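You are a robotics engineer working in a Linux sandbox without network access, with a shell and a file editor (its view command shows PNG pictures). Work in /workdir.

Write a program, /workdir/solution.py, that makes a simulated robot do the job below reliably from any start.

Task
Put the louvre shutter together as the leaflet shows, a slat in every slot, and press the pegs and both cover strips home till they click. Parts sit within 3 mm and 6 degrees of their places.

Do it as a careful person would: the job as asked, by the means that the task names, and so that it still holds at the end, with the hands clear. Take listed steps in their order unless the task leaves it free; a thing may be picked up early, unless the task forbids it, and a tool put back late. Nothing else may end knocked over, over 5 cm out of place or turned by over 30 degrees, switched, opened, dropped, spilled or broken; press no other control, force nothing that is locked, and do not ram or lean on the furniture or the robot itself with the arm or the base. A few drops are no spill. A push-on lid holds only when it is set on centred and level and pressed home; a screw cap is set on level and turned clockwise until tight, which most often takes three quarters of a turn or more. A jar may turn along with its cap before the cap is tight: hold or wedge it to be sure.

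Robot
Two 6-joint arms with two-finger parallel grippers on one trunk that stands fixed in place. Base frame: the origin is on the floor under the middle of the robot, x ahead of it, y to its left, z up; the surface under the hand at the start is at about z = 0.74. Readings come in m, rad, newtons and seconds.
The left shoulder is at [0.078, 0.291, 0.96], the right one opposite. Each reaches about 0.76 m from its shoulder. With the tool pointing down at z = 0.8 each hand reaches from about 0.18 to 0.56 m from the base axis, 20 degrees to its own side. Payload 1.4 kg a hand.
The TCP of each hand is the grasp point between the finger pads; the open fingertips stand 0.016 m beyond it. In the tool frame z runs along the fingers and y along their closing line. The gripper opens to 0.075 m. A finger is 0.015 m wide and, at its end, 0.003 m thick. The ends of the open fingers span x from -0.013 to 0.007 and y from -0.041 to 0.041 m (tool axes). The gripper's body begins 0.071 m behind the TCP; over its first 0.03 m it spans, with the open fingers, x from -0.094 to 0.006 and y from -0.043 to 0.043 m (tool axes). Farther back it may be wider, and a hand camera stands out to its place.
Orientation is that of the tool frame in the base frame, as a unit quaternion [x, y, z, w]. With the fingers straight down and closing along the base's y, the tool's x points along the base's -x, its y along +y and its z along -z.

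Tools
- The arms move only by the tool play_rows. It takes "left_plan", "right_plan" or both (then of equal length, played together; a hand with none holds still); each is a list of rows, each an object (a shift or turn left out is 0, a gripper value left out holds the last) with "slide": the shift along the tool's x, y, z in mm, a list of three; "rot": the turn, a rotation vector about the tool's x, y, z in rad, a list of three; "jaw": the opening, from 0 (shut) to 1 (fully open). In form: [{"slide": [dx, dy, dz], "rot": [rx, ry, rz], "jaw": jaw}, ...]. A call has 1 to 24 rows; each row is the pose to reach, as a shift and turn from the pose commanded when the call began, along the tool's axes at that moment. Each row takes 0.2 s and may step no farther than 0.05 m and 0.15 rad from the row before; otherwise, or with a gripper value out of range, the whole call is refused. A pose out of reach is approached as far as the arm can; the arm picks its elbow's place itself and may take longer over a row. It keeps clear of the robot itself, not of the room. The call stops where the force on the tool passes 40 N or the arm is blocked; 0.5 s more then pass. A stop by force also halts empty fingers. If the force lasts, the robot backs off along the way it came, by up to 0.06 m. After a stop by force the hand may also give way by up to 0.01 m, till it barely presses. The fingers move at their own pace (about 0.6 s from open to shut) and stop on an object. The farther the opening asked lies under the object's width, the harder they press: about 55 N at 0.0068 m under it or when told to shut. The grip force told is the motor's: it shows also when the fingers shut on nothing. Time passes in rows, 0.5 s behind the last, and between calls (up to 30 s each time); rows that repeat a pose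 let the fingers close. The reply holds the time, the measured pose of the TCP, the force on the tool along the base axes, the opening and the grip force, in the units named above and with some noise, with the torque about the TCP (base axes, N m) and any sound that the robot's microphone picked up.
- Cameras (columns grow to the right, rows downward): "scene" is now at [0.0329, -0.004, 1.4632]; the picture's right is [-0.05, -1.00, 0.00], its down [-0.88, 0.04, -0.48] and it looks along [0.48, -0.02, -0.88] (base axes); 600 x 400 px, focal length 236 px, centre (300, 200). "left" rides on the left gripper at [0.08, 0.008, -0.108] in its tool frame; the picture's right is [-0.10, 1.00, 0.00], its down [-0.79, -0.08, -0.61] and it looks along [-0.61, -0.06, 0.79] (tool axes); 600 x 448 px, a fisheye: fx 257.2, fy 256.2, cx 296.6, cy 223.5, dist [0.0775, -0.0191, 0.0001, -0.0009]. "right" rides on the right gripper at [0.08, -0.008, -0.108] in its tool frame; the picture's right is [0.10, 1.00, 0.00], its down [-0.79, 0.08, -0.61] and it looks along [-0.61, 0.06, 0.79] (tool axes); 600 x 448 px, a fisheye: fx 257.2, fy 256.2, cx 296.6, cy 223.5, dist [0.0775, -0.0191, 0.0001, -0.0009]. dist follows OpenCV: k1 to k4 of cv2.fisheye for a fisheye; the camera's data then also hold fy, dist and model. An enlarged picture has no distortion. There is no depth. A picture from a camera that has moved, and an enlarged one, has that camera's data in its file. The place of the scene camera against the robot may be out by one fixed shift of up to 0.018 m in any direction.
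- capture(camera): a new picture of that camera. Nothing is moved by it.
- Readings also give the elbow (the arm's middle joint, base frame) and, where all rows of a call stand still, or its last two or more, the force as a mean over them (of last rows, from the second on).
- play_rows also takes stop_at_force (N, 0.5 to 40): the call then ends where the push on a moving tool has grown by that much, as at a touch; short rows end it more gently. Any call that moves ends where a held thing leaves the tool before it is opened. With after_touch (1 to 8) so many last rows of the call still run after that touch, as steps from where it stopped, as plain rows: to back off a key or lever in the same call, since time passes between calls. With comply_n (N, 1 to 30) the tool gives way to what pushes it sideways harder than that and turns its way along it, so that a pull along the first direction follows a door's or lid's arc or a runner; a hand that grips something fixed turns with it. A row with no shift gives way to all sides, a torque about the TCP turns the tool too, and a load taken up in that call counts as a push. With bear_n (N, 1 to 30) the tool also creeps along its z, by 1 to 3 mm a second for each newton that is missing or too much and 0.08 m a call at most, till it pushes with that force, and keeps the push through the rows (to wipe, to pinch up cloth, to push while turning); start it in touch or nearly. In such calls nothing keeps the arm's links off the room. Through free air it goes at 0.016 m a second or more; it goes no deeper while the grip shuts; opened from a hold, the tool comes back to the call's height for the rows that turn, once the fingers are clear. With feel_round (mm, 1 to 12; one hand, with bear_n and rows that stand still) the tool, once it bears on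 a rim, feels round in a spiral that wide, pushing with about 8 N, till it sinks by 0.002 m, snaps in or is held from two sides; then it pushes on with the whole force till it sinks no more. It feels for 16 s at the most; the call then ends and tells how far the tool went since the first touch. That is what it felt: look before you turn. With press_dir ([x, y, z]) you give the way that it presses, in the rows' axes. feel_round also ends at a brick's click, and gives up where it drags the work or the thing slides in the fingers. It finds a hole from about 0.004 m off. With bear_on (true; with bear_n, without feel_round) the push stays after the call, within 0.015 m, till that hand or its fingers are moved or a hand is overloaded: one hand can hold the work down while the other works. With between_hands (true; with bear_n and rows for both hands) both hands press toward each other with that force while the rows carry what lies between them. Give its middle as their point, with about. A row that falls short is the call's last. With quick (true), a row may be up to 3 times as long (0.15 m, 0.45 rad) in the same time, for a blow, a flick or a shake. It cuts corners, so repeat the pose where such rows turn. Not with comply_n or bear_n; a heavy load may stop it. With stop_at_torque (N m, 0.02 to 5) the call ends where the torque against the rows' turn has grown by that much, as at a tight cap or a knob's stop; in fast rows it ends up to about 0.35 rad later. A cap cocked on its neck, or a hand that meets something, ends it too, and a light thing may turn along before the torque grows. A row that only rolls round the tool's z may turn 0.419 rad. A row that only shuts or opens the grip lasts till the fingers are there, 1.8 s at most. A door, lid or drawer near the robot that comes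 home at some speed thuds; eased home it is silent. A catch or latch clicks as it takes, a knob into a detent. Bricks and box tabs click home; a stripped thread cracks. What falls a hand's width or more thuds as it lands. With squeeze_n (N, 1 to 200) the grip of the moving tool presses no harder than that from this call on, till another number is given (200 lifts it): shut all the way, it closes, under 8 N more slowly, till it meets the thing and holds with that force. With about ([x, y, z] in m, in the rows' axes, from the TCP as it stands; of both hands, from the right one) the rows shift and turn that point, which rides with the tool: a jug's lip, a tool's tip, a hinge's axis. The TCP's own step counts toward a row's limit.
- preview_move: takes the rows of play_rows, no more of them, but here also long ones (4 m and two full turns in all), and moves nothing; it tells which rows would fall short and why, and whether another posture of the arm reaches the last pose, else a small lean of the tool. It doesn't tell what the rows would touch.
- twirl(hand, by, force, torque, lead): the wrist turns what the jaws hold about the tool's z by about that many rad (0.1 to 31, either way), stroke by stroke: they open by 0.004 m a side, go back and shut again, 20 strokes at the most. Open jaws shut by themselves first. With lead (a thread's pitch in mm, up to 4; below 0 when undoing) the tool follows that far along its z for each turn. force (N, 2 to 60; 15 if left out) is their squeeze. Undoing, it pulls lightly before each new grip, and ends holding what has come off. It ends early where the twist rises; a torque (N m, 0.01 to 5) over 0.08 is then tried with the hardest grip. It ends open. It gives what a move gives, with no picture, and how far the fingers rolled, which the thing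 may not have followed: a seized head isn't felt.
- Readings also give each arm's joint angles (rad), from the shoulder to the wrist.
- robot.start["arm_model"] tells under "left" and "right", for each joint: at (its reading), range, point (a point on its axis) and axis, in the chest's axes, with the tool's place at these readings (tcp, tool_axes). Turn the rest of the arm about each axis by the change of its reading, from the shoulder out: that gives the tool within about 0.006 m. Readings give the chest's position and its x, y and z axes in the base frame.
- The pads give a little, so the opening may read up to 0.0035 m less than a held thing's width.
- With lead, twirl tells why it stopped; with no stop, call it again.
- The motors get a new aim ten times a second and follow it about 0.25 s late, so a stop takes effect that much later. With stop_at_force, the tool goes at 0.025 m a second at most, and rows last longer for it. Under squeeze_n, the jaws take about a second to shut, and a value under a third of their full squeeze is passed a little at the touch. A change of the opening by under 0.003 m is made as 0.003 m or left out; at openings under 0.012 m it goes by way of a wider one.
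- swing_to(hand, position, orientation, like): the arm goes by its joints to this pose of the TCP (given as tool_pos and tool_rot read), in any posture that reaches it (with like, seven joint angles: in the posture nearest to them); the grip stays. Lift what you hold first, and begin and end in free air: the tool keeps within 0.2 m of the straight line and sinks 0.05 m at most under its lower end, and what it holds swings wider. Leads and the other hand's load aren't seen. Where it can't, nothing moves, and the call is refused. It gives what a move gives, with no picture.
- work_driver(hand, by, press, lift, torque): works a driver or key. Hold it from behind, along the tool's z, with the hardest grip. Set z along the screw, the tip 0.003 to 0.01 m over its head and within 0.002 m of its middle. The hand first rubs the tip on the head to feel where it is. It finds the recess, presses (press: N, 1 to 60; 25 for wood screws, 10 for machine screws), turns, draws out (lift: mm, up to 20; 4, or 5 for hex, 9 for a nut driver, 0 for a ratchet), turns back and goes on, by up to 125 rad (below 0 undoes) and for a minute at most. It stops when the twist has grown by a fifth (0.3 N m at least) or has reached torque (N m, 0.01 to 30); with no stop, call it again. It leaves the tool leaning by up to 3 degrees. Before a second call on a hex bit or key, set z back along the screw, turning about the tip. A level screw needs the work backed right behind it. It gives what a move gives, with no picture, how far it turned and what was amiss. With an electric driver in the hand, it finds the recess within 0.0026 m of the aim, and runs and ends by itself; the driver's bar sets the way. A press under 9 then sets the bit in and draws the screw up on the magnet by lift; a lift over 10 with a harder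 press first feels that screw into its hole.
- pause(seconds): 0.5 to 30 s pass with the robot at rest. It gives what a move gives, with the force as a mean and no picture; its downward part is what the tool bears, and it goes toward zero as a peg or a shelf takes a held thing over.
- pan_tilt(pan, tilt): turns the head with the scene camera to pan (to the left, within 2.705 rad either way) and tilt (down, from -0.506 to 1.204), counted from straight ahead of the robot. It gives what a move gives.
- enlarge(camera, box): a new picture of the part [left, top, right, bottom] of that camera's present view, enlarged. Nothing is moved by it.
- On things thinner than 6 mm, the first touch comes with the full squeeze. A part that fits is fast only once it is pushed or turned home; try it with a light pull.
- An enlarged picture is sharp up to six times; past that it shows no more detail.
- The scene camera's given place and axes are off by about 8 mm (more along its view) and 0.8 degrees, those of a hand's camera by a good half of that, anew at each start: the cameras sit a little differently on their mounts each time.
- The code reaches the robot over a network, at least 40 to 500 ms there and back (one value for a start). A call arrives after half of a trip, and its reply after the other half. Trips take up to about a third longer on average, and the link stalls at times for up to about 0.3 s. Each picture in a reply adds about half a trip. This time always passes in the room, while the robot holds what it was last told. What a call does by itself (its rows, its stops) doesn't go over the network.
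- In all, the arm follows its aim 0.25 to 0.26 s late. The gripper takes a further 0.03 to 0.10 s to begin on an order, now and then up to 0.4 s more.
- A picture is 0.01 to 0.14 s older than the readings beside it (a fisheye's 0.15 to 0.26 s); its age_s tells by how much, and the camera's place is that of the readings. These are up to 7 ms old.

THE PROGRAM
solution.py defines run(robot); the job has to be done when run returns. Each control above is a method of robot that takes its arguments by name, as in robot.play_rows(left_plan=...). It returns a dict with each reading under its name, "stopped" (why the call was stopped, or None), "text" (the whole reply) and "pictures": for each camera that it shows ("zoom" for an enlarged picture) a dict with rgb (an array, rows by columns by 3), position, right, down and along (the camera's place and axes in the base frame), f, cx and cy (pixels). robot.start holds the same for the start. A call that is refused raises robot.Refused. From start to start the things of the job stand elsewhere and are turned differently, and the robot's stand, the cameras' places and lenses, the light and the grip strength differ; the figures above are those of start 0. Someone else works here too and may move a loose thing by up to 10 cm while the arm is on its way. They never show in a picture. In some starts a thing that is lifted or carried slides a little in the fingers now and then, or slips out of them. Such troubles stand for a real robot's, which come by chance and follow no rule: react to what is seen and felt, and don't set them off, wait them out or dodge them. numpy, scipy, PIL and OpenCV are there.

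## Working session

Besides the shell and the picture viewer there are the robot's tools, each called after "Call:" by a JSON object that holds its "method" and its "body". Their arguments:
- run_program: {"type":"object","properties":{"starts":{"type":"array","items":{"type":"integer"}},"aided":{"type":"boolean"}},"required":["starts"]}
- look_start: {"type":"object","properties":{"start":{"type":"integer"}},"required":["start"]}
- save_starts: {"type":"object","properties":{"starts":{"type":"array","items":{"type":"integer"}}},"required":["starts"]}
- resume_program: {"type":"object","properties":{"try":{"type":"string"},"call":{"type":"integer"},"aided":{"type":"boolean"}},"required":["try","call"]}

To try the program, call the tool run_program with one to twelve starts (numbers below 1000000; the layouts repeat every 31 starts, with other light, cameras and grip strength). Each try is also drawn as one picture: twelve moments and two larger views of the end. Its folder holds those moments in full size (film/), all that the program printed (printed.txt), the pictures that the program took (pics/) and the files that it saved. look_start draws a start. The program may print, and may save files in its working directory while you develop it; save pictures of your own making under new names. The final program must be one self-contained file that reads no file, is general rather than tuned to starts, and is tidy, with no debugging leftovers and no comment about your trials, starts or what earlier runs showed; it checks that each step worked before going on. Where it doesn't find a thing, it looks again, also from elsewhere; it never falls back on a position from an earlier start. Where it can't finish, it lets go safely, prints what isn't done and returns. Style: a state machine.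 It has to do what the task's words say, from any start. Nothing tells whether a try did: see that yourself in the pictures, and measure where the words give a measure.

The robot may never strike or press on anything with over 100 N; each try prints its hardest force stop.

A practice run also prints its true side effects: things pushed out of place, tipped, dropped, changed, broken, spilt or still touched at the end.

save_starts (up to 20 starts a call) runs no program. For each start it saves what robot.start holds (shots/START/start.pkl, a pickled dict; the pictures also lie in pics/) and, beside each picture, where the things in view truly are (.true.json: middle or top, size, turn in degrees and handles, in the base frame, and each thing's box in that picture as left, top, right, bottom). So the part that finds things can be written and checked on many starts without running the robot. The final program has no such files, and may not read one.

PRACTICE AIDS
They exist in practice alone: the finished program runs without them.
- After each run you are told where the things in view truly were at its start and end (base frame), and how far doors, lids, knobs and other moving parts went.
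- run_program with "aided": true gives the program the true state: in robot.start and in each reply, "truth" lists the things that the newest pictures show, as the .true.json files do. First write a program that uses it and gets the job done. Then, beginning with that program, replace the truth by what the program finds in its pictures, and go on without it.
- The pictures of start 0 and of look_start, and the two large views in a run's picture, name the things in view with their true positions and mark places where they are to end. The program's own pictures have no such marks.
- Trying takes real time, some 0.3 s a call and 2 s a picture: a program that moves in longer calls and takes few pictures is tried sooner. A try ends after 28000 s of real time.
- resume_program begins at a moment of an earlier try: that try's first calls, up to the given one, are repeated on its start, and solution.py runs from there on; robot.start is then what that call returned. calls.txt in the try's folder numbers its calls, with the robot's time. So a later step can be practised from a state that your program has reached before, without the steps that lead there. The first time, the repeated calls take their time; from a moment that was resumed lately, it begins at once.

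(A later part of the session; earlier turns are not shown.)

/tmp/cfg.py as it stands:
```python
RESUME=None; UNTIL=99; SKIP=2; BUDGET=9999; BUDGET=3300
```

View /tmp/a.png

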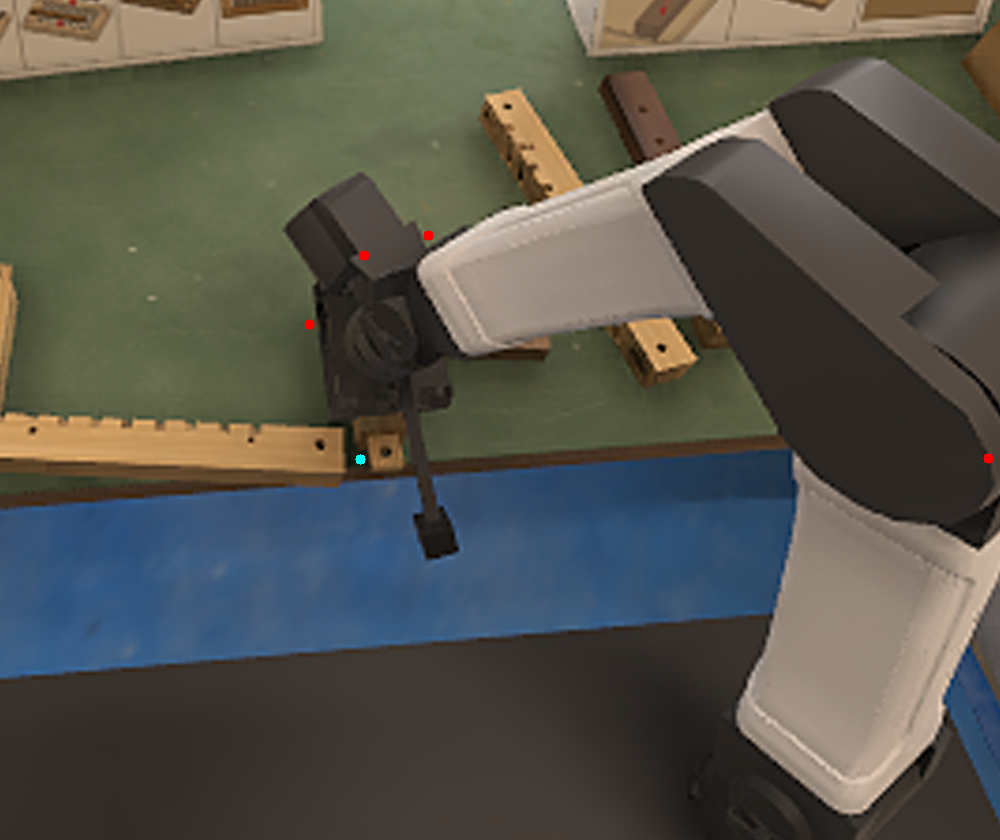

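```bash
cd /workdir; wc -l src/*.py; cat mk.sh; cat /tmp/ed1.py; ls dev runs | head -150
```

```text
   181 src/a_geom.py
   249 src/b_parts.py
   309 src/c_vision.py
    96 src/d_search.py
   178 src/e_hand.py
   255 src/f_cell.py
   138 src/g_survey.py
   405 src/h_plan.py
   477 src/i_work.py
   219 src/j_job.py
  2507 total
#!/bin/bash
# ./mk.sh            -> final;  ./mk.sh 'CFG' [scripts] -> dev
cd /workdir
if [ -z "$1" ]; then cat src/*.py | grep -v '#dbg$' > solution.py
else echo "RESUME=None; UNTIL=99; SKIP=2; BUDGET=9999; $1" > /tmp/cfg.py; shift; cat src/*.py /tmp/cfg.py dev/hooks.py "$@" > solution.py; fi
python3 -m py_compile solution.py && python3 -m pyflakes solution.py 2>/dev/null | head
import re
def sub(fn,a,b,n=1):
    p='/workdir/src/'+fn; s=open(p).read(); assert s.count(a)>=1,(fn,a); assert n==0 or s.count(a)==n,(fn,a,s.count(a)); open(p,'w').write(s.replace(a,b))
dev:
base0.py
bl1.py
bl2.py
bl3.py
c1.py
c2.py
calls.py
e1.py
e2.py
e3.py
e4.py
e5.py
e6.py
e7.py
f1.py
fr1.py
fr2.py
fr3.py
fr4.py
g1.py
g2.py
gap.py
ho1.py
hooks.py
j0.py
jt.py
k0.py
lag1.py
lag2.py
lag3.py
lay2.py
lib.py
m1.py
m2.py
m3.py
mock.py
ov.py
p0.py
pg.py
pv1.py
q1.py
rack.py
replay.py
s1.py
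s2.py
seat.sh
show.py
sl1.py
sl2.py
sl3.py
st1.py
st2.py
st3.py
sum.py
t1.py
t10.py
t11.py
t12.py
t13.py
t2.py
t20.py
t21.py
t22.py
t3.py
t30.py
t31.py
t32.py
t4.py
t5.py
t6.py
t7.py
t8.py
t9.py
t_ik.py
vis0.py
wr1.py
x1.py

runs:
002_start1
003_start0
004_start0
005_start0
006_start0
007_start0
008_start0
009_start0
010_start0
011_start0
011_start1
011_start2
011_start3
011_start4
011_start5
011_start6
011_start7
011_start8
011_start9
012_start10
012_start11
012_start12
012_start13
012_start14
012_start15
012_start16
012_start17
012_start18
012_start19
013_start10
013_start3
014_start10
015_start10
016_start16
017_start16
018_start12
018_start14
019_start12
020_start12
021_start12
022_start12
023_start12
024_start0
024_start1
024_start2
024_start3
024_start4
024_start5
024_start6
024_start7
024_start8
024_start9
025_start6
026_start19
026_start6
026_start8
027_start6
027_start8
028_start19
028_start6
028_start8
029_start0
029_start19
029_start3
029_start6
029_start7
029_start8
030_start3
030_start8
031_start3
```

```bash
cd /workdir; cat src/j_job.py
```

```text
# ---------------------------------------------------------------- the job

class Job:
    """The state machine: each state is a method that does its work and returns the next state."""
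    MOST_SETBACKS = 7
    TAMPS = {'peg': [(0, PRESS)] * 5, 'slat': [(0, (1.5, 2.5, 4)), (0, (2, 4, 6)), (0, (3, 5, 7))],
             'strip': [(0, PRESS[1:4]), (0, PRESS[1:]), (40 * MM, PRESS[1:]), (-40 * MM, PRESS[1:]), (0, PRESS[1:])]}

    def __init__(self, robot):
        self.cell = Cell(robot)
        self.kit, self.hands = self.cell.kit, self.cell.hands
        self.planner = self.worker = self.site = self.seat = self.move = None
        self.setbacks, self.findings, self.reviewed = collections.Counter(), collections.Counter(), False

    def run(self, state):
        while state:
            try:
                state = state()
            except (Setback, self.cell.robot.Refused, np.linalg.LinAlgError) as trouble:
                print(f'Setback: {trouble}')
                self.setbacks[self.seat] += 1
                spent = self.setbacks[self.seat] - self.MOST_SETBACKS
                state = self.recover if spent <= 0 else self.give_up if spent <= 2 else self.report

    def clear_view(self):
        """Takes the arms out of the scene camera's view, the left one straight back, as a wall stands beside it."""
        left, right = self.hands
        start, rest = forward(left.side, left.aim), forward(left.side, left.rest)
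        left.play([inverse(left.side, between(start, rest, share)) for share in np.linspace(0.1, 1, 10)])
        right.play([right.rest])
        self.cell.call('pan_tilt', pan=-0.08, tilt=1.0)
        self.cell.call('pause', seconds=0.5)
        return self.survey

    def survey(self):
        self.planner = Planner(self.cell, Survey(self.cell).bench)
        self.worker = Worker(self.cell, self.planner)
        return self.search

    def search(self):
        missing = [part.name for part in self.kit.pieces if not part.known()]
        if missing:
            raise Setback('not found: ' + ', '.join(missing))
        return self.prepare

    def prepare(self):
        for hand in self.hands:
            if not hand.calibrated:
                self.worker.calibrate(hand)
                self.worker.park(hand)
        if self.kit.seats[0].part:
            return self.choose
        plan = self.planner.leniently(self.planner.choose_site, margins=(6 * MM, 0, -4 * MM))
        if not plan:
            raise Setback('there is no room for the shutter')
        self.site, self.move = plan
        return self.begin if self.move else self.choose

    def choose(self):
        """Turns to the next seat. The work is looked over before the strips cover it, and at the end."""
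        self.seat = seat = next((seat for seat in self.kit.seats if not seat.done), None)
        hand, planner = next((hand for hand in self.hands if hand.held), None), self.planner
        if seat and seat.part:
            return self.inspect
        if seat in (self.kit.seats[-2], None) and not self.reviewed and not hand:
            return self.review
        if seat is None:
            return self.report
        if self.kit.seats[0].part:
            self.site = self.kit.stiles[0].world()
        if hand:
            self.move = planner.leniently(planner.going_on, hand, self.kit.layout(hand.held), self.site, seat)
        else:
            self.move = planner.leniently(planner.next_move, self.kit.layout(), self.site, seat)
        return self.begin

    def begin(self):
        if not self.move:
            raise Setback(f'no hand can bring a {self.seat.name} to its place')
        self.reviewed = False
        self.worker.park(self.cell.other(self.move.hand))
        if self.move.skill in ('lay', 'insert') and not self.move.hand.held:
            self.worker.fetch(self.move)
        return getattr(self, self.move.skill)

    def rake(self):
        self.worker.rake(self.move)
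        return self.choose

    def draw(self):
        self.worker.draw(self.move)
        return self.choose

    def square(self):
        self.worker.square(self.move)
        return self.choose

    def lay(self):
        move = self.move
        self.worker.lay(move.hand, move.target)
        if move.seat:
            move.seat.fill(move.part)
        return self.choose

    def insert(self):
        Fitting(self.worker, self.move).run()
        return self.choose

    def inspect(self):
        """Judges how a part sits: it is done, or a joint has to be mended, or it has to be pressed home."""
        seat, part = self.seat, self.seat.part
        gap, skew = self.kit.to_go(seat, part), self.kit.skew(seat, part)
        print('   inspect', part.name, mm(gap), mm(skew), seat.snaps, seat.presses, seat.mends)  #dbg
        if part in self.kit.bars:
            seat.done = seat.mends > 1 or (gap < 1.5 * MM and skew < 0.012)
            return self.choose if seat.done else self.mend(seat)
        seat.done = gap < 2.5 * MM and not seat.presses if part.name == 'slat' else seat.snaps > 0
        if seat.done:
            return self.choose
        if part.name == 'peg' and gap > STUCK['peg'] and seat.mends <= seat.presses:
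            return self.mend(self.kit.frame_seats[-1])
        return self.press_home()

    def mend(self, joint):
        """Plans to take a bar where it sits and push it home once more."""
        self.seat.mends += 1
        self.move = self.planner.leniently(self.planner.transfer, joint.part, self.kit.layout(),
                                           self.kit.seat_pose(joint), joint)
        return self.begin if self.move else self.choose

    def press_home(self):
        tamps = self.TAMPS[self.seat.name]
        x, _ = tamps[min(self.seat.presses, len(tamps) - 1)]
        self.move = self.planner.leniently(self.planner.tamping, self.seat.part, x)
        return self.begin

    def tamp(self):
        """A part that stays far out has missed its seat, and one that the fingers do not meet is not there."""
        seat, tamps = self.seat, self.TAMPS[self.seat.name]
        proud = self.worker.tamp(self.move, tamps[min(seat.presses, len(tamps) - 1)][1])
        seat.presses += 1
        there = proud > -4.5 * MM
        home = proud < 2.5 * MM if seat.name == 'slat' else proud < 1.3 * MM and seat.presses >= len(tamps)
        seat.done = (home and there) or seat.snaps > 0
        if seat.done or (there and seat.presses < len(tamps) and (proud < STUCK[seat.name] or seat.name == 'peg')):
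            return self.choose
        self.kit.lose(seat.part)
        raise Setback(f'the {seat.name} does not go home')

    def review(self):
        """Looks the shutter over with the hands away; a frame that is askew and slats that stand out are seen to."""
        kit, seen = self.kit, {}
        for hand in self.hands:
            self.worker.park(hand)
        view = self.cell.scene_view(apply(kit.stiles[0].world() @ FRAME_BOX[0], block(FRAME_BOX[1])))
        kit.shove()
        SEEN.clear()  #dbg
        for part in (seat.part for seat in kit.seats if seat.part):
            part.doubt(np.array([0, 0, 2, 0, 20, 0]) * MM * (part.name == 'slat'))
            seen[part] = self.cell.see(view, part)
        print(NCALL[0], 'REVIEW', *SEEN, 'racking', mm(kit.racking()), 'to go', *(mm(kit.to_go(p.seat, p)) for p in seen))  #dbg
        self.worker.check_frame(seen)
        if abs(kit.racking()) > 1.7 * MM and self.findings['askew'] < 5:
            self.findings['askew'] += 1
            self.move = self.planner.leniently(self.planner.squaring)
            if self.move:
                return self.begin
        for seat in (seat for seat in kit.slat_seats if seat.part and self.findings[seat] < 2):
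            if seen[seat.part] is False or kit.to_go(seat, seat.part) > 2.5 * MM:
                seat.done, seat.presses = False, 1
                self.findings[seat] += 1
        self.reviewed = True
        return self.choose

    def free_hands(self, lay_all):
        """What has entered its seat is left there; a held bar, or on request any held part, is laid back."""
        for hand in self.hands:
            if hand.held and hand.held.seat:
                hand.relax()
        for hand in sorted(self.hands, key=lambda hand: bool(hand.held)):
            part = hand.held
            if part and part.seat:
                proud = self.kit.to_go(part.seat, part)
                self.worker.release(hand, part.seat.host, part.world(), SHOVED)
                self.worker.settle(part.seat, proud)
            elif part and not hand.holds():
                hand.held = None
                self.kit.lose(part)
                on_drop(self, hand, part)  #dbg
            self.worker.withdraw(hand)
        for hand in sorted(self.hands, key=lambda hand: bool(hand.held)):
            if hand.held and (hand.held.bulky or lay_all):
                stand, T = hand.held.origin
                self.worker.lay(hand, stand.world() @ T if stand else T)
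            self.worker.park(hand)

    def recover(self):
        if self.worker:
            self.free_hands(lay_all=False)
        return self.survey

    def give_up(self):
        if self.worker:
            self.free_hands(lay_all=True)
        return self.report

    def report(self):
        left = collections.Counter(seat.name for seat in self.kit.seats if not seat.done)
        if left:
            print('Not done: ' + ', '.join(f'{count} x {name}' for name, count in left.items()))
        else:
            print('The shutter is together.' if self.reviewed else 'Not done: the last check of the shutter')


def run(robot):
    job = Job(robot)
    job.run(job.clear_view)
```

```bash
cd /workdir; cat src/i_work.py
```

```text
# ---------------------------------------------------------------- the hands' skills

HOVER = 0.07
PRESS = (10, 16, 21, 25, 29)
STUCK = {'peg': 11 * MM, 'slat': 30 * MM, 'strip': 4.5 * MM}  # standing out farther, a part has missed its way
SLID, SWUNG = np.array([2.5, 0, 1, 0, 25, 0]) * MM, np.array([4, 0, 3, 0, 150, 0]) * MM


class Worker:
    """Takes, carries and presses parts, looking with the hand's camera before each fine move."""

    def __init__(self, cell, planner):
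        self.cell, self.kit, self.planner = cell, cell.kit, planner

    def travel(self, hand, goal, jaw=None):
        hand.go(self.planner.route(hand, goal), jaw=jaw, hold=2)

    def hover(self, hand, T, jaw=None):
        self.travel(hand, raised(hand.arm.joints_for(T), HOVER), jaw)

    def park(self, hand):
        if np.abs(hand.arm.q - hand.rest).max() > 0.1:
            self.travel(hand, hand.rest)

    def withdraw(self, hand):
        """Takes a hand out of close quarters by the way it came."""
        way_out, hand.way_out = hand.way_out, None
        if way_out:
            hand.relax()
            hand.line(*way_out, learn=0, hold=2)

    def look(self, hand, parts, around=None):
        """Tells for each part whether the hand's camera sees it where it is believed to be."""
        view = self.cell.hand_view(hand, around)
        SEEN.clear()  #dbg
        seen = {part: self.cell.see(view, part) for part in parts}
        print(NCALL[0], hand.name[0], 'look', *SEEN)  #dbg
        return seen

    def confirm(self, hand, part):
        """Makes sure that a part is where it is believed to be; if that is unclear, its neighbours vouch for it."""
        seen = self.look(hand, self.neighbours(part))
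        if seen[part] is False or True not in seen.values():
            self.kit.lose(part)
            raise Setback(f'the {part.name} is not where it was expected')

    def check_frame(self, seen):
        verdicts = [verdict for part, verdict in seen.items() if part.seat and part.bulky]
        if verdicts.count(True) <= verdicts.count(False):
            raise Setback('the frame is not where it was')

    def check_grip(self, hand):
        if not hand.holds():
            raise Setback(f'the {hand.held.name} is not in the fingers')

    def find_held(self, hand, view, landmarks=()):
        """Looks at a part that may have slid in the fingers; if that does not explain the picture, it has swung."""
        part = hand.held
        self.check_grip(hand)
        hand.doubt_grip(SLID)
        SEEN.clear()  #dbg
        fit = self.cell.fit(view, part)
        if fit.score < 0.75:
            self.cell.fit_wider(view, fit, lambda: hand.doubt_grip(SWUNG))
        seen = {body: self.cell.see(view, body) for body in [part, *landmarks]}
        print(NCALL[0], hand.name[0], 'look held' if view.camera is hand.camera else 'look SCENE', *SEEN)  #dbg
        return seen

    def calibrate(self, hand):
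        """Finds the errors of an arm and its camera from a first look at the bars."""
        self.cell.find_fingers(hand)
        bars = [bar for bar in self.kit.bars if bar.known()]
        for y in (0.1, 0.2, 0.0):
            self.travel(hand, hand.arm.joints_for(tool_down(0, (0.42, y * hand.side, 0.88))))
            view = self.cell.hand_view(hand)
            fits = sorted((self.cell.fit(view, bar) for bar in bars), key=lambda fit: -fit.score * fit.count ** 0.5)
            SEEN.clear()  #dbg
            seen = [self.cell.see(view, fit.body, 0.6) for fit in fits if fit.count > 30]
            print(NCALL[0], 'calibrate', *SEEN)  #dbg
            hand.calibrated = seen.count(True) > 1
            if hand.calibrated:
                return
        raise Setback(f'the {hand.name} camera does not find the bars')

    def neighbours(self, part):
        """The part and those next to it, to steady the belief before the part itself is looked at."""
        if part.seat:
            return [bar for bar in self.landmarks(part.seat) if bar is not part] + [part]
        mates = [p for p in self.kit.carried_by(part.parent) if part.parent and p is not part]
        mates.sort(key=lambda p: norm((p.world() - part.world())[:3, 3]))
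        return [part.parent] * (part.parent is self.kit.holder) + [part] + mates[:2]

    def landmarks(self, seat):
        """What shows where a seat is."""
        return sorted((part for part in self.kit.bars if part.seat), key=lambda part: part is not seat.host)

    @staticmethod
    def surroundings(part, margin):
        """Points round a peg, for an enlarged picture; larger parts need none."""
        if part.name == 'peg':
            return apply(part.world(), block(part.shape.half + margin * np.array([1, 1, 0.3])))
        return None

    def grasp(self, move):
        hand, part, grasp = move.hand, move.part, move.grasp

        def goal(out):
            return part.world() @ grasp.taken @ shift(z=-out)

        clear = (31 if part.bulky else 17) * MM
        self.hover(hand, goal(clear), grasp.opening)
        self.confirm(hand, part)
        for _ in range(3):
            hand.line(goal(clear + 7 * MM), goal(clear), hold=2)
            if self.look(hand, [part], self.surroundings(part, 22 * MM))[part] is False:
                self.confirm(hand, part)
            hand.way_out = [goal(clear)]
            hand.line(goal(clear - 2 * MM), goal(0), pace=6 * MM, learn=0)
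            miss = twist(goal(0), hand.tool())
            say(hand, 'at grasp', mm(miss))  #dbg
            if norm(miss[:3]) < 5 * MM:
                break
            part.doubt(on_plane(2 * MM, 0.01))
        else:
            raise Setback(f'the fingers do not get round the {part.name}')
        hand.grip(SHUT)
        part.origin = part.parent, part.T @ grasp.turn
        part.put(hand.arm, inv(grasp.held @ from_twist(miss * (1, 0, 1, 0, 1, 0))), np.zeros(6))
        hand.held, hand.way_out = part, None
        hand.doubt_grip(np.array([1.2, 0.3, 0.8 + 10 * abs(grasp.roll), 8, 15, 5]) * MM)

    def fetch(self, move):
        hand, part = move.hand, move.part
        self.grasp(move)
        if not part.seat:
            hand.line(shift(z=26 * MM) @ hand.tool(), pace=7 * MM)
        self.check_grip(hand)
        if part.name == 'strip':
            self.look(hand, [part])

    def release(self, hand, parent, T, sigma):
        """Lets the held part go, believing it at a pose, and draws the fingers back."""
        part, opening = hand.held, hand.span() + (7 if hand.held.name == 'slat' else 12) * MM
        hand.relax()
        part.place(parent, T, sigma)
        hand.held = hand.way_out = None
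        hand.grip(opening)
        hand.line(hand.tool() @ shift(z=-(36 if part.bulky else 20) * MM), learn=0, hold=2)

    def lay(self, hand, target):
        """Lays the held part down on the bench."""
        part = hand.held

        def goal(up):
            return shift(z=up) @ target @ inv(part.T)

        self.hover(hand, goal(20 * MM))
        self.find_held(hand, self.cell.hand_view(hand))
        hand.line(goal(15 * MM), goal(6 * MM))
        hand.line(goal(0), pace=4 * MM, force=-(1.5 + part.weight) * EZ, learn=0)
        say(hand, 'laid', mm(twist(goal(0), hand.tool())))  #dbg
        moved = part.world() @ inv(target)
        T = flat(*part.world()[:2, 3], target[2, 3], yaw_of(moved)) @ pose(target[:3, :3])
        self.release(hand, None, T, np.zeros(6))
        part.shoved(SHOVED)
        self.confirm(hand, part)

    def draw(self, move):
        """Slides the rack along by one of its slats."""
        hand, slat, rack = move.hand, move.part, self.kit.rack
        way, lift = (move.target - slat.world())[:3, 3], shift(z=3 * MM)
        self.grasp(move)
        start = hand.tool()
        try:
            self.check_grip(hand)
            hand.line(lift @ start, shift(*way) @ lift @ start, pace=8 * MM, force=1.5 * unit(way), learn=0, hold=2)
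        finally:
            moved = unit(way) * (unit(way) @ (hand.tool() - start)[:3, 3])
            say(hand, 'drawn', mm(way), mm((hand.tool() - start)[:3, 3]))  #dbg
            self.kit.drawn -= moved[0]
            rack.place(None, shift(*moved) @ rack.world(), SHOVED)
            self.release(hand, rack, rack.world() @ slat.origin[1], Kit.IN_RACK)
        if True not in self.look(hand, self.neighbours(slat)).values():
            raise Setback('the slat rack is not where it was drawn')

    def square(self, move):
        """Slides a stile along by one of its pegs, pushing ever harder till it lies level with the other."""
        hand, seat, first = move.hand, move.seat, self.kit.stiles[0]
        self.grasp(move)
        self.check_grip(hand)
        start, way = hand.tool(), first.world()[:3, 0] * self.kit.racking() * (1 if seat.host is first else -1)
        for force in np.arange(0, 5, 0.3):
            if (hand.tool() - start)[:3, 3] @ unit(way) < norm(way) - 0.5 * MM:
                hand.push(shift(*way) @ start, force * unit(way))
                say(hand, 'squaring', round(force, 1), mm(way), mm((hand.tool() - start)[:3, 3]))  #dbg
        self.release(hand, seat.host, self.kit.seat_pose(seat) @ seat.turn, Kit.IN_HOLDER)
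        self.kit.shove(1.5)
        self.look(hand, self.landmarks(seat))

    def rake(self, move):
        """Draws a bar nearer with the back of a finger that lies on its far edge."""
        hand, bar = move.hand, move.part
        way = (move.target - bar.world())[:3, 3]

        def goal(up):
            return shift(z=up) @ bar.world() @ move.grasp.taken

        self.hover(hand, goal(20 * MM), SHUT)
        self.confirm(hand, bar)
        hand.line(goal(22 * MM), goal(12 * MM))
        hand.way_out = [goal(25 * MM)]
        hand.line(goal(0), pace=4 * MM, force=-2.5 * EZ, learn=0)
        say(hand, 'on the edge', mm((hand.tool() - goal(0))[:3, 3]))  #dbg
        hand.line(shift(*way) @ goal(0), pace=6 * MM, force=(1 + bar.weight) * unit(way) - 2.5 * EZ, learn=0)
        say(hand, 'raked', mm(way), mm((hand.tool() - goal(0))[:3, 3]))  #dbg
        moved = unit(way) * (unit(way) @ (hand.tool() - goal(0))[:3, 3])
        bar.place(None, shift(*moved) @ bar.world(), on_plane(8 * MM, 0.08))
        hand.way_out = [shift(z=25 * MM) @ hand.tool()]
        self.withdraw(hand)
        self.confirm(hand, bar)

    def touch(self, hand, part, local, landmarks):
        """Sets the shut fingers on a part."""
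        def goal(out):
            return part.world() @ local @ shift(z=-out)

        self.hover(hand, goal(12 * MM), SHUT)
        self.check_frame(self.look(hand, landmarks))
        hand.line(goal(14 * MM), goal(6 * MM))
        hand.way_out = [goal(22 * MM)]
        hand.line(goal(4 * MM), goal(-3 * MM), pace=4 * MM, learn=0)

    def brace(self, hand, seat, bulks):
        """Holds the first stile down with a hand's fingertips, if the other arm leaves room for it."""
        cost, local = self.planner.bracing(hand, seat, self.kit.layout(self.cell.other(hand).held), bulks)
        print('brace', round(cost, 1), mm(local[:3, 3]))  #dbg
        if np.isfinite(cost):
            self.touch(hand, seat.host, local, self.landmarks(seat))
            hand.push(hand.tool(), -22 * EZ)
            say(hand, 'braced', mm(twist(seat.host.world() @ local, hand.tool())))  #dbg
            seat.host.doubt(on_plane(1.5 * MM, 0.008))
        return bool(np.isfinite(cost))

    def tamp(self, move, forces):
        """Presses on a part with the fingertips, ever harder till it snaps or is home; tells how far it stands out.

        Only light pushes tell that, as the fingertips give under hard ones.
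        """
        hand, seat, part, local, snaps = move.hand, move.seat, move.part, move.grasp.taken, self.cell.snaps
        self.touch(hand, part, local, self.landmarks(seat) + [part])
        home, way = self.kit.seat_pose(seat) @ seat.turn @ local, seat.direction()
        proud = np.inf

        def miss():
            return apply(hand.tool(), FINGERTIP * EZ) - apply(home, FINGERTIP * EZ)

        for force in forces:
            hand.push(shift(*(3 * MM + miss() @ way) * way) @ home, force * way)
            say(hand, 'tamped', force, mm(-miss() @ way), mm(twist(home, hand.tool())))  #dbg
            proud = min(proud, -miss() @ way) if force < 26 else proud
            if (self.cell.snaps > snaps or norm(np.cross(miss(), way)) > 9 * MM
                    or (force > 15 and proud > STUCK[seat.name]) or (seat.name == 'slat' and proud < MM)):
                break
        seat.snaps += self.cell.snaps - snaps
        self.withdraw(hand)
        self.settle(seat, 0 if seat.snaps else proud)
        self.kit.shove(0.6)
        self.look(hand, self.landmarks(seat) + [part])
        print('   to go', mm(self.kit.to_go(seat, part)))  #dbg
        return proud

    def settle(self, seat, proud):
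        """Believes a part in its seat, about that far out."""
        sigma = np.abs(seat.outside(2 * MM + max(proud, 0) / 2)[:3, 3]) + 0.6 * MM
        T = self.kit.seat_pose(seat) @ seat.outside(max(proud, 0)) @ seat.turn
        seat.part.place(seat.host, T, np.r_[sigma, 0.005, 0.005, 0.012])


Knack = collections.namedtuple('Knack', 'bite light firm short rock')
KNACKS = {'rail': Knack(6 * MM, 4, 6, 0.0, (0, 0.025, 0.012)),
          'stile': Knack(6 * MM, 5, 7, 0.0, (0.025, 0, 0.004)),
          'peg': Knack(6 * MM, 0, 4, 4 * MM, (0, 0, 0)),
          'slat': Knack(10 * MM, 0, 3, 0.7 * MM, (0, 0, 0)),
          'strip': Knack(5.5 * MM, 4, 5, 3 * MM, (0.02, 0, 0.008))}


class Fitting:
    """Brings the part that a hand holds into a seat.

    Its knack tells how deep it is once it has surely entered, the pushes (N) for entering and for
    going on, how far short of home the fingers may leave it, and how to rock it when it sticks.
    """
    PROBES = np.array([0, 0, 0, 1.8, -1.8, 3.5, -3.5]) * MM

    def __init__(self, worker, move):
        self.worker, self.kit, self.cell = worker, worker.kit, worker.cell
        self.hand, self.seat, self.part = move.hand, move.seat, move.part
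        self.knack, self.eyes = KNACKS[self.part.name], [self.hand]
        self.bias, self.drift = np.zeros((2, 3))
        self.level = self.part in self.kit.bars
        self.bearing = (1 + self.part.weight) * self.level
        ends = self.part.grasps.turns
        off = inv(self.kit.seat_pose(self.seat)) @ (self.part.world() if self.part.seat else move.target)
        self.seat.turn = ends[(ends * off).sum((1, 2)).argmax()]

    def run(self):
        if self.part.seat:
            self.brace()
            self.send_home()
            return self.let_go()
        self.arrive()
        self.brace()
        for attempt, probe in enumerate(self.PROBES):
            self.line_up(probe)
            if self.enter() and self.send_home():
                return self.let_go()
            self.back_off(second_opinion=attempt > 0)
        raise Setback(f'the {self.part.name} does not enter its seat')

    def goal(self, out, rock=0):
        """The tool's pose with the part that far out; a slight lean is let be, as mending it stirs up friction."""
        part, seat = self.part, self.seat
        T = shift(*self.bias) @ self.kit.seat_pose(seat, bool(part.seat)) @ seat.outside(out) @ seat.turn
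        most = np.array([0.012, 0.01, min(0.25 * MM / part.shape.half[0], 0.012)]) * (0.4 if part.seat else 1)
        lean, foot = np.clip(twist(T, part.world())[3:], -most, most), shift(z=-part.shape.half[2])
        return T @ foot @ turn(*lean + rock * np.array(self.knack.rock)) @ inv(foot) @ inv(part.T)

    def to_go(self):
        return self.kit.to_go(self.seat, self.part)

    def landmarks(self):
        return [bar for bar in self.worker.landmarks(self.seat) if bar is not self.part]

    def look(self):
        for eye in self.eyes:
            self.worker.look(eye, [self.part] + self.landmarks(), self.worker.surroundings(self.part, 35 * MM))

    def viewpoint(self, T):
        """The tool pose nearest to T, across the stiles, where the held part's near end shows before the bench."""
        hand, part, across = self.hand, self.part, self.seat.host.world()[:3, 1]
        box = block(part.shape.half)
        end = apply(part.T, box[box[:, 0] * part.T[0, 0] > 0])
        wood = [(p.shape, U) for p, U in self.kit.layout(part).items() if {'slat'} != {p.name, part.name} <= PALE]
        for aside in sorted(np.arange(-60, 61, 5) * MM, key=abs):
            U = shift(*aside * across) @ T
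            eye = apply(U, hand.mount[:3, 3])
            rays = unit(apply(U, end) - eye)
            if (leeway(hand.arm.rough_joints(U)) > 0.1
                    and all(np.isinf(first_hit(eye, rays, shape, W, 6 * MM)).all() for shape, W in wood)):
                return U
        return T

    def arrive(self, second_opinion=False):
        """Looks at the part and its seat from a little above it, on request with the scene camera as well."""
        hand, seat, worker = self.hand, self.seat, self.worker
        q = raised(hand.arm.joints_for(shift(z=25 * MM * self.level) @ self.goal(seat.depth + 8 * MM)), HOVER)
        if self.part.name in ('slat', 'strip'):
            q = hand.arm.joints_for(self.viewpoint(hand.arm.pose_at(q)))
        worker.travel(hand, q)
        worker.check_frame(worker.find_held(hand, self.cell.hand_view(hand), self.landmarks()))
        if second_opinion:
            view = self.cell.scene_view(apply(self.part.world(), block(self.part.shape.half + 30 * MM)))
            worker.find_held(hand, view, self.landmarks())

    def brace(self):
        hand, other = self.hand, self.cell.other(self.hand)
        if self.level:
            bulks = [hand.bulk(T) for T in (None, self.goal(self.seat.depth), self.goal(0))]
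            self.eyes += [other] * self.worker.brace(other, self.seat, bulks)
            if not self.part.seat:
                hand.line(shift(z=8 * MM) @ self.goal(self.seat.depth + 11 * MM))

    def line_up(self, probe):
        """Brings the part before the mouth; a slat comes in a little low, where its slot's floor guides it."""
        hand, way, slat = self.hand, self.seat.direction(), self.part.name == 'slat'
        ready, low = self.seat.depth + (6 if slat else 4) * MM, unit(np.cross(np.cross(EZ, way), way)) * slat
        self.bias = probe * unit(np.cross(hand.tool()[:3, 1], way)) * (not self.level) + 0.6 * MM * low - self.drift
        for _ in range(3):
            hand.line(self.goal(ready + 7 * MM), self.goal(ready), pace=7 * MM, learn=0.5 * (not self.level), hold=2)
            self.look()
            say(hand, 'ready', mm(twist(self.goal(ready), hand.tool())))  #dbg
            miss = (hand.tool() - self.goal(ready))[:3, 3] * (1, 1, not self.level)
            if norm(np.cross(miss, way)) < (1.6 if slat else 1.3) * MM:
                break
        hand.way_out = [self.goal(ready), shift(z=25 * MM) @ self.goal(ready)]

    def slide(self, until, most, stuck=False):
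        """Slides the part on; where it sticks, rocks it and pushes harder, up to a limit.

        Bars slide on the bench, which brings them to the height of their mates.
        """
        hand, way = self.hand, self.seat.direction()
        stiffness, force, stride = 1 / (hand.give(way) ** 2 @ STIFFNESS), 0.3 * self.bearing, 15 * MM
        for _ in range(14):
            before = self.to_go()
            if before < until + MM:
                return True
            aim, rocked = max(before - stride, until - MM), stuck or not any(self.knack.rock)
            rocks = (1, -1, 1, -1, 0) if stuck and any(self.knack.rock) else (0,)
            hand.line(self.goal(before - MM), *(self.goal(aim, rock) for rock in rocks),
                      force=force * way - self.bearing * EZ, pace=4 * MM, learn=0)
            after = self.to_go()
            say(hand, 'slide', round(force, 1), len(rocks), mm(after), mm(twist(self.goal(after), hand.tool())))  #dbg
            stuck = before - after < max(0.4 * (before - aim), 0.7 * MM)
            if stuck and rocked and force >= most:
                break
            force = np.clip(force + max(0.6 * stiffness * (after - aim), 1.2 * stuck), 0, most)
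            stride = MM if stuck else np.clip(2 * (before - after), 3 * MM, 15 * MM if force < most or not most else 4 * MM)
        return self.to_go() < until + MM

    def enter(self):
        inside = self.seat.depth - self.knack.bite
        if not self.slide(max(inside - 2 * MM, 3 * MM), self.knack.light) or self.level:
            self.kit.shove()
            self.look()
        if self.to_go() < inside:
            self.seat.fill(self.part)
        return self.to_go() < inside

    def back_off(self, second_opinion):
        """A peg or strip that has missed stays where it came down, which tells how to aim the next time."""
        self.worker.check_grip(self.hand)
        if self.seat.name in ('peg', 'strip'):
            miss = (self.part.world() - self.kit.seat_pose(self.seat))[:3, 3] * (1, 1, 0)
            self.drift = np.clip(self.drift + 0.6 * miss, -2 * MM, 2 * MM)
            print('   miss', mm(miss))  #dbg
        if self.part.seat:
            self.seat.vacate()
        self.hand.line(self.goal(self.seat.depth + 8 * MM), pace=6 * MM, learn=0)
        self.kit.shove(0.5)
        if self.level or (self.part.name == 'peg' and not second_opinion):
            self.hand.doubt_grip(SLID / 2)
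        else:
            self.arrive(second_opinion)

    def send_home(self):
        """Pushes the part as far as the fingers can take it; beside a rail they cannot follow a slat."""
        hand, seat, way, snaps = self.hand, self.seat, self.seat.direction(), self.cell.snaps
        short = 21 * MM if seat is self.kit.slat_seats[-1] else self.knack.short
        self.bias = self.bias / 3
        self.slide(short, self.knack.firm)
        if self.level:
            self.square_up()
        for force in PRESS[:4] if seat.name == 'peg' else ():
            if self.cell.snaps == snaps and (force < 20 or self.to_go() < STUCK['peg']):
                hand.push(self.goal(max(self.to_go() - 3 * MM, 0)), force * way)
                say(hand, 'pressed', force, mm(self.to_go()), mm(twist(self.goal(0), hand.tool())))  #dbg
        seat.snaps += self.cell.snaps - snaps
        return seat.name != 'slat' or self.to_go() < short + 10 * MM

    def square_up(self):
        """The first stile gives way a little under the push, so the joint is looked at and mended."""
        for _ in range(4):
            self.hand.line(self.goal(self.to_go()), force=-self.bearing * EZ, pace=4 * MM, learn=0, hold=2)
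            self.kit.shove()
            self.look()
            say(self.hand, 'square', mm(self.to_go()), mm(self.kit.skew(self.seat, self.part)))  #dbg
            if self.to_go() < MM and self.kit.skew(self.seat, self.part) < 0.005:
                return
            self.slide(-0.5 * MM, self.knack.firm, stuck=True)

    def let_go(self):
        hand, seat, part, worker = self.hand, self.seat, self.part, self.worker
        left = self.to_go()
        if len(self.eyes) > 1:
            hand.relax()
            worker.withdraw(self.eyes[1])
        worker.release(hand, seat.host, part.world(), SHOVED)
        worker.settle(seat, left)
        self.kit.shove(0.6)
        seen = [worker.look(eye, self.landmarks() + [part])[part] for eye in self.eyes]
        print('   seated', part.name, mm(left), mm(twist(seat.host.world() @ seat.local @ seat.turn, part.world())))  #dbg
        if False in seen and True not in seen and not seat.snaps:
            self.kit.lose(part)
            raise Setback(f'the {part.name} is not seen in its seat')
```

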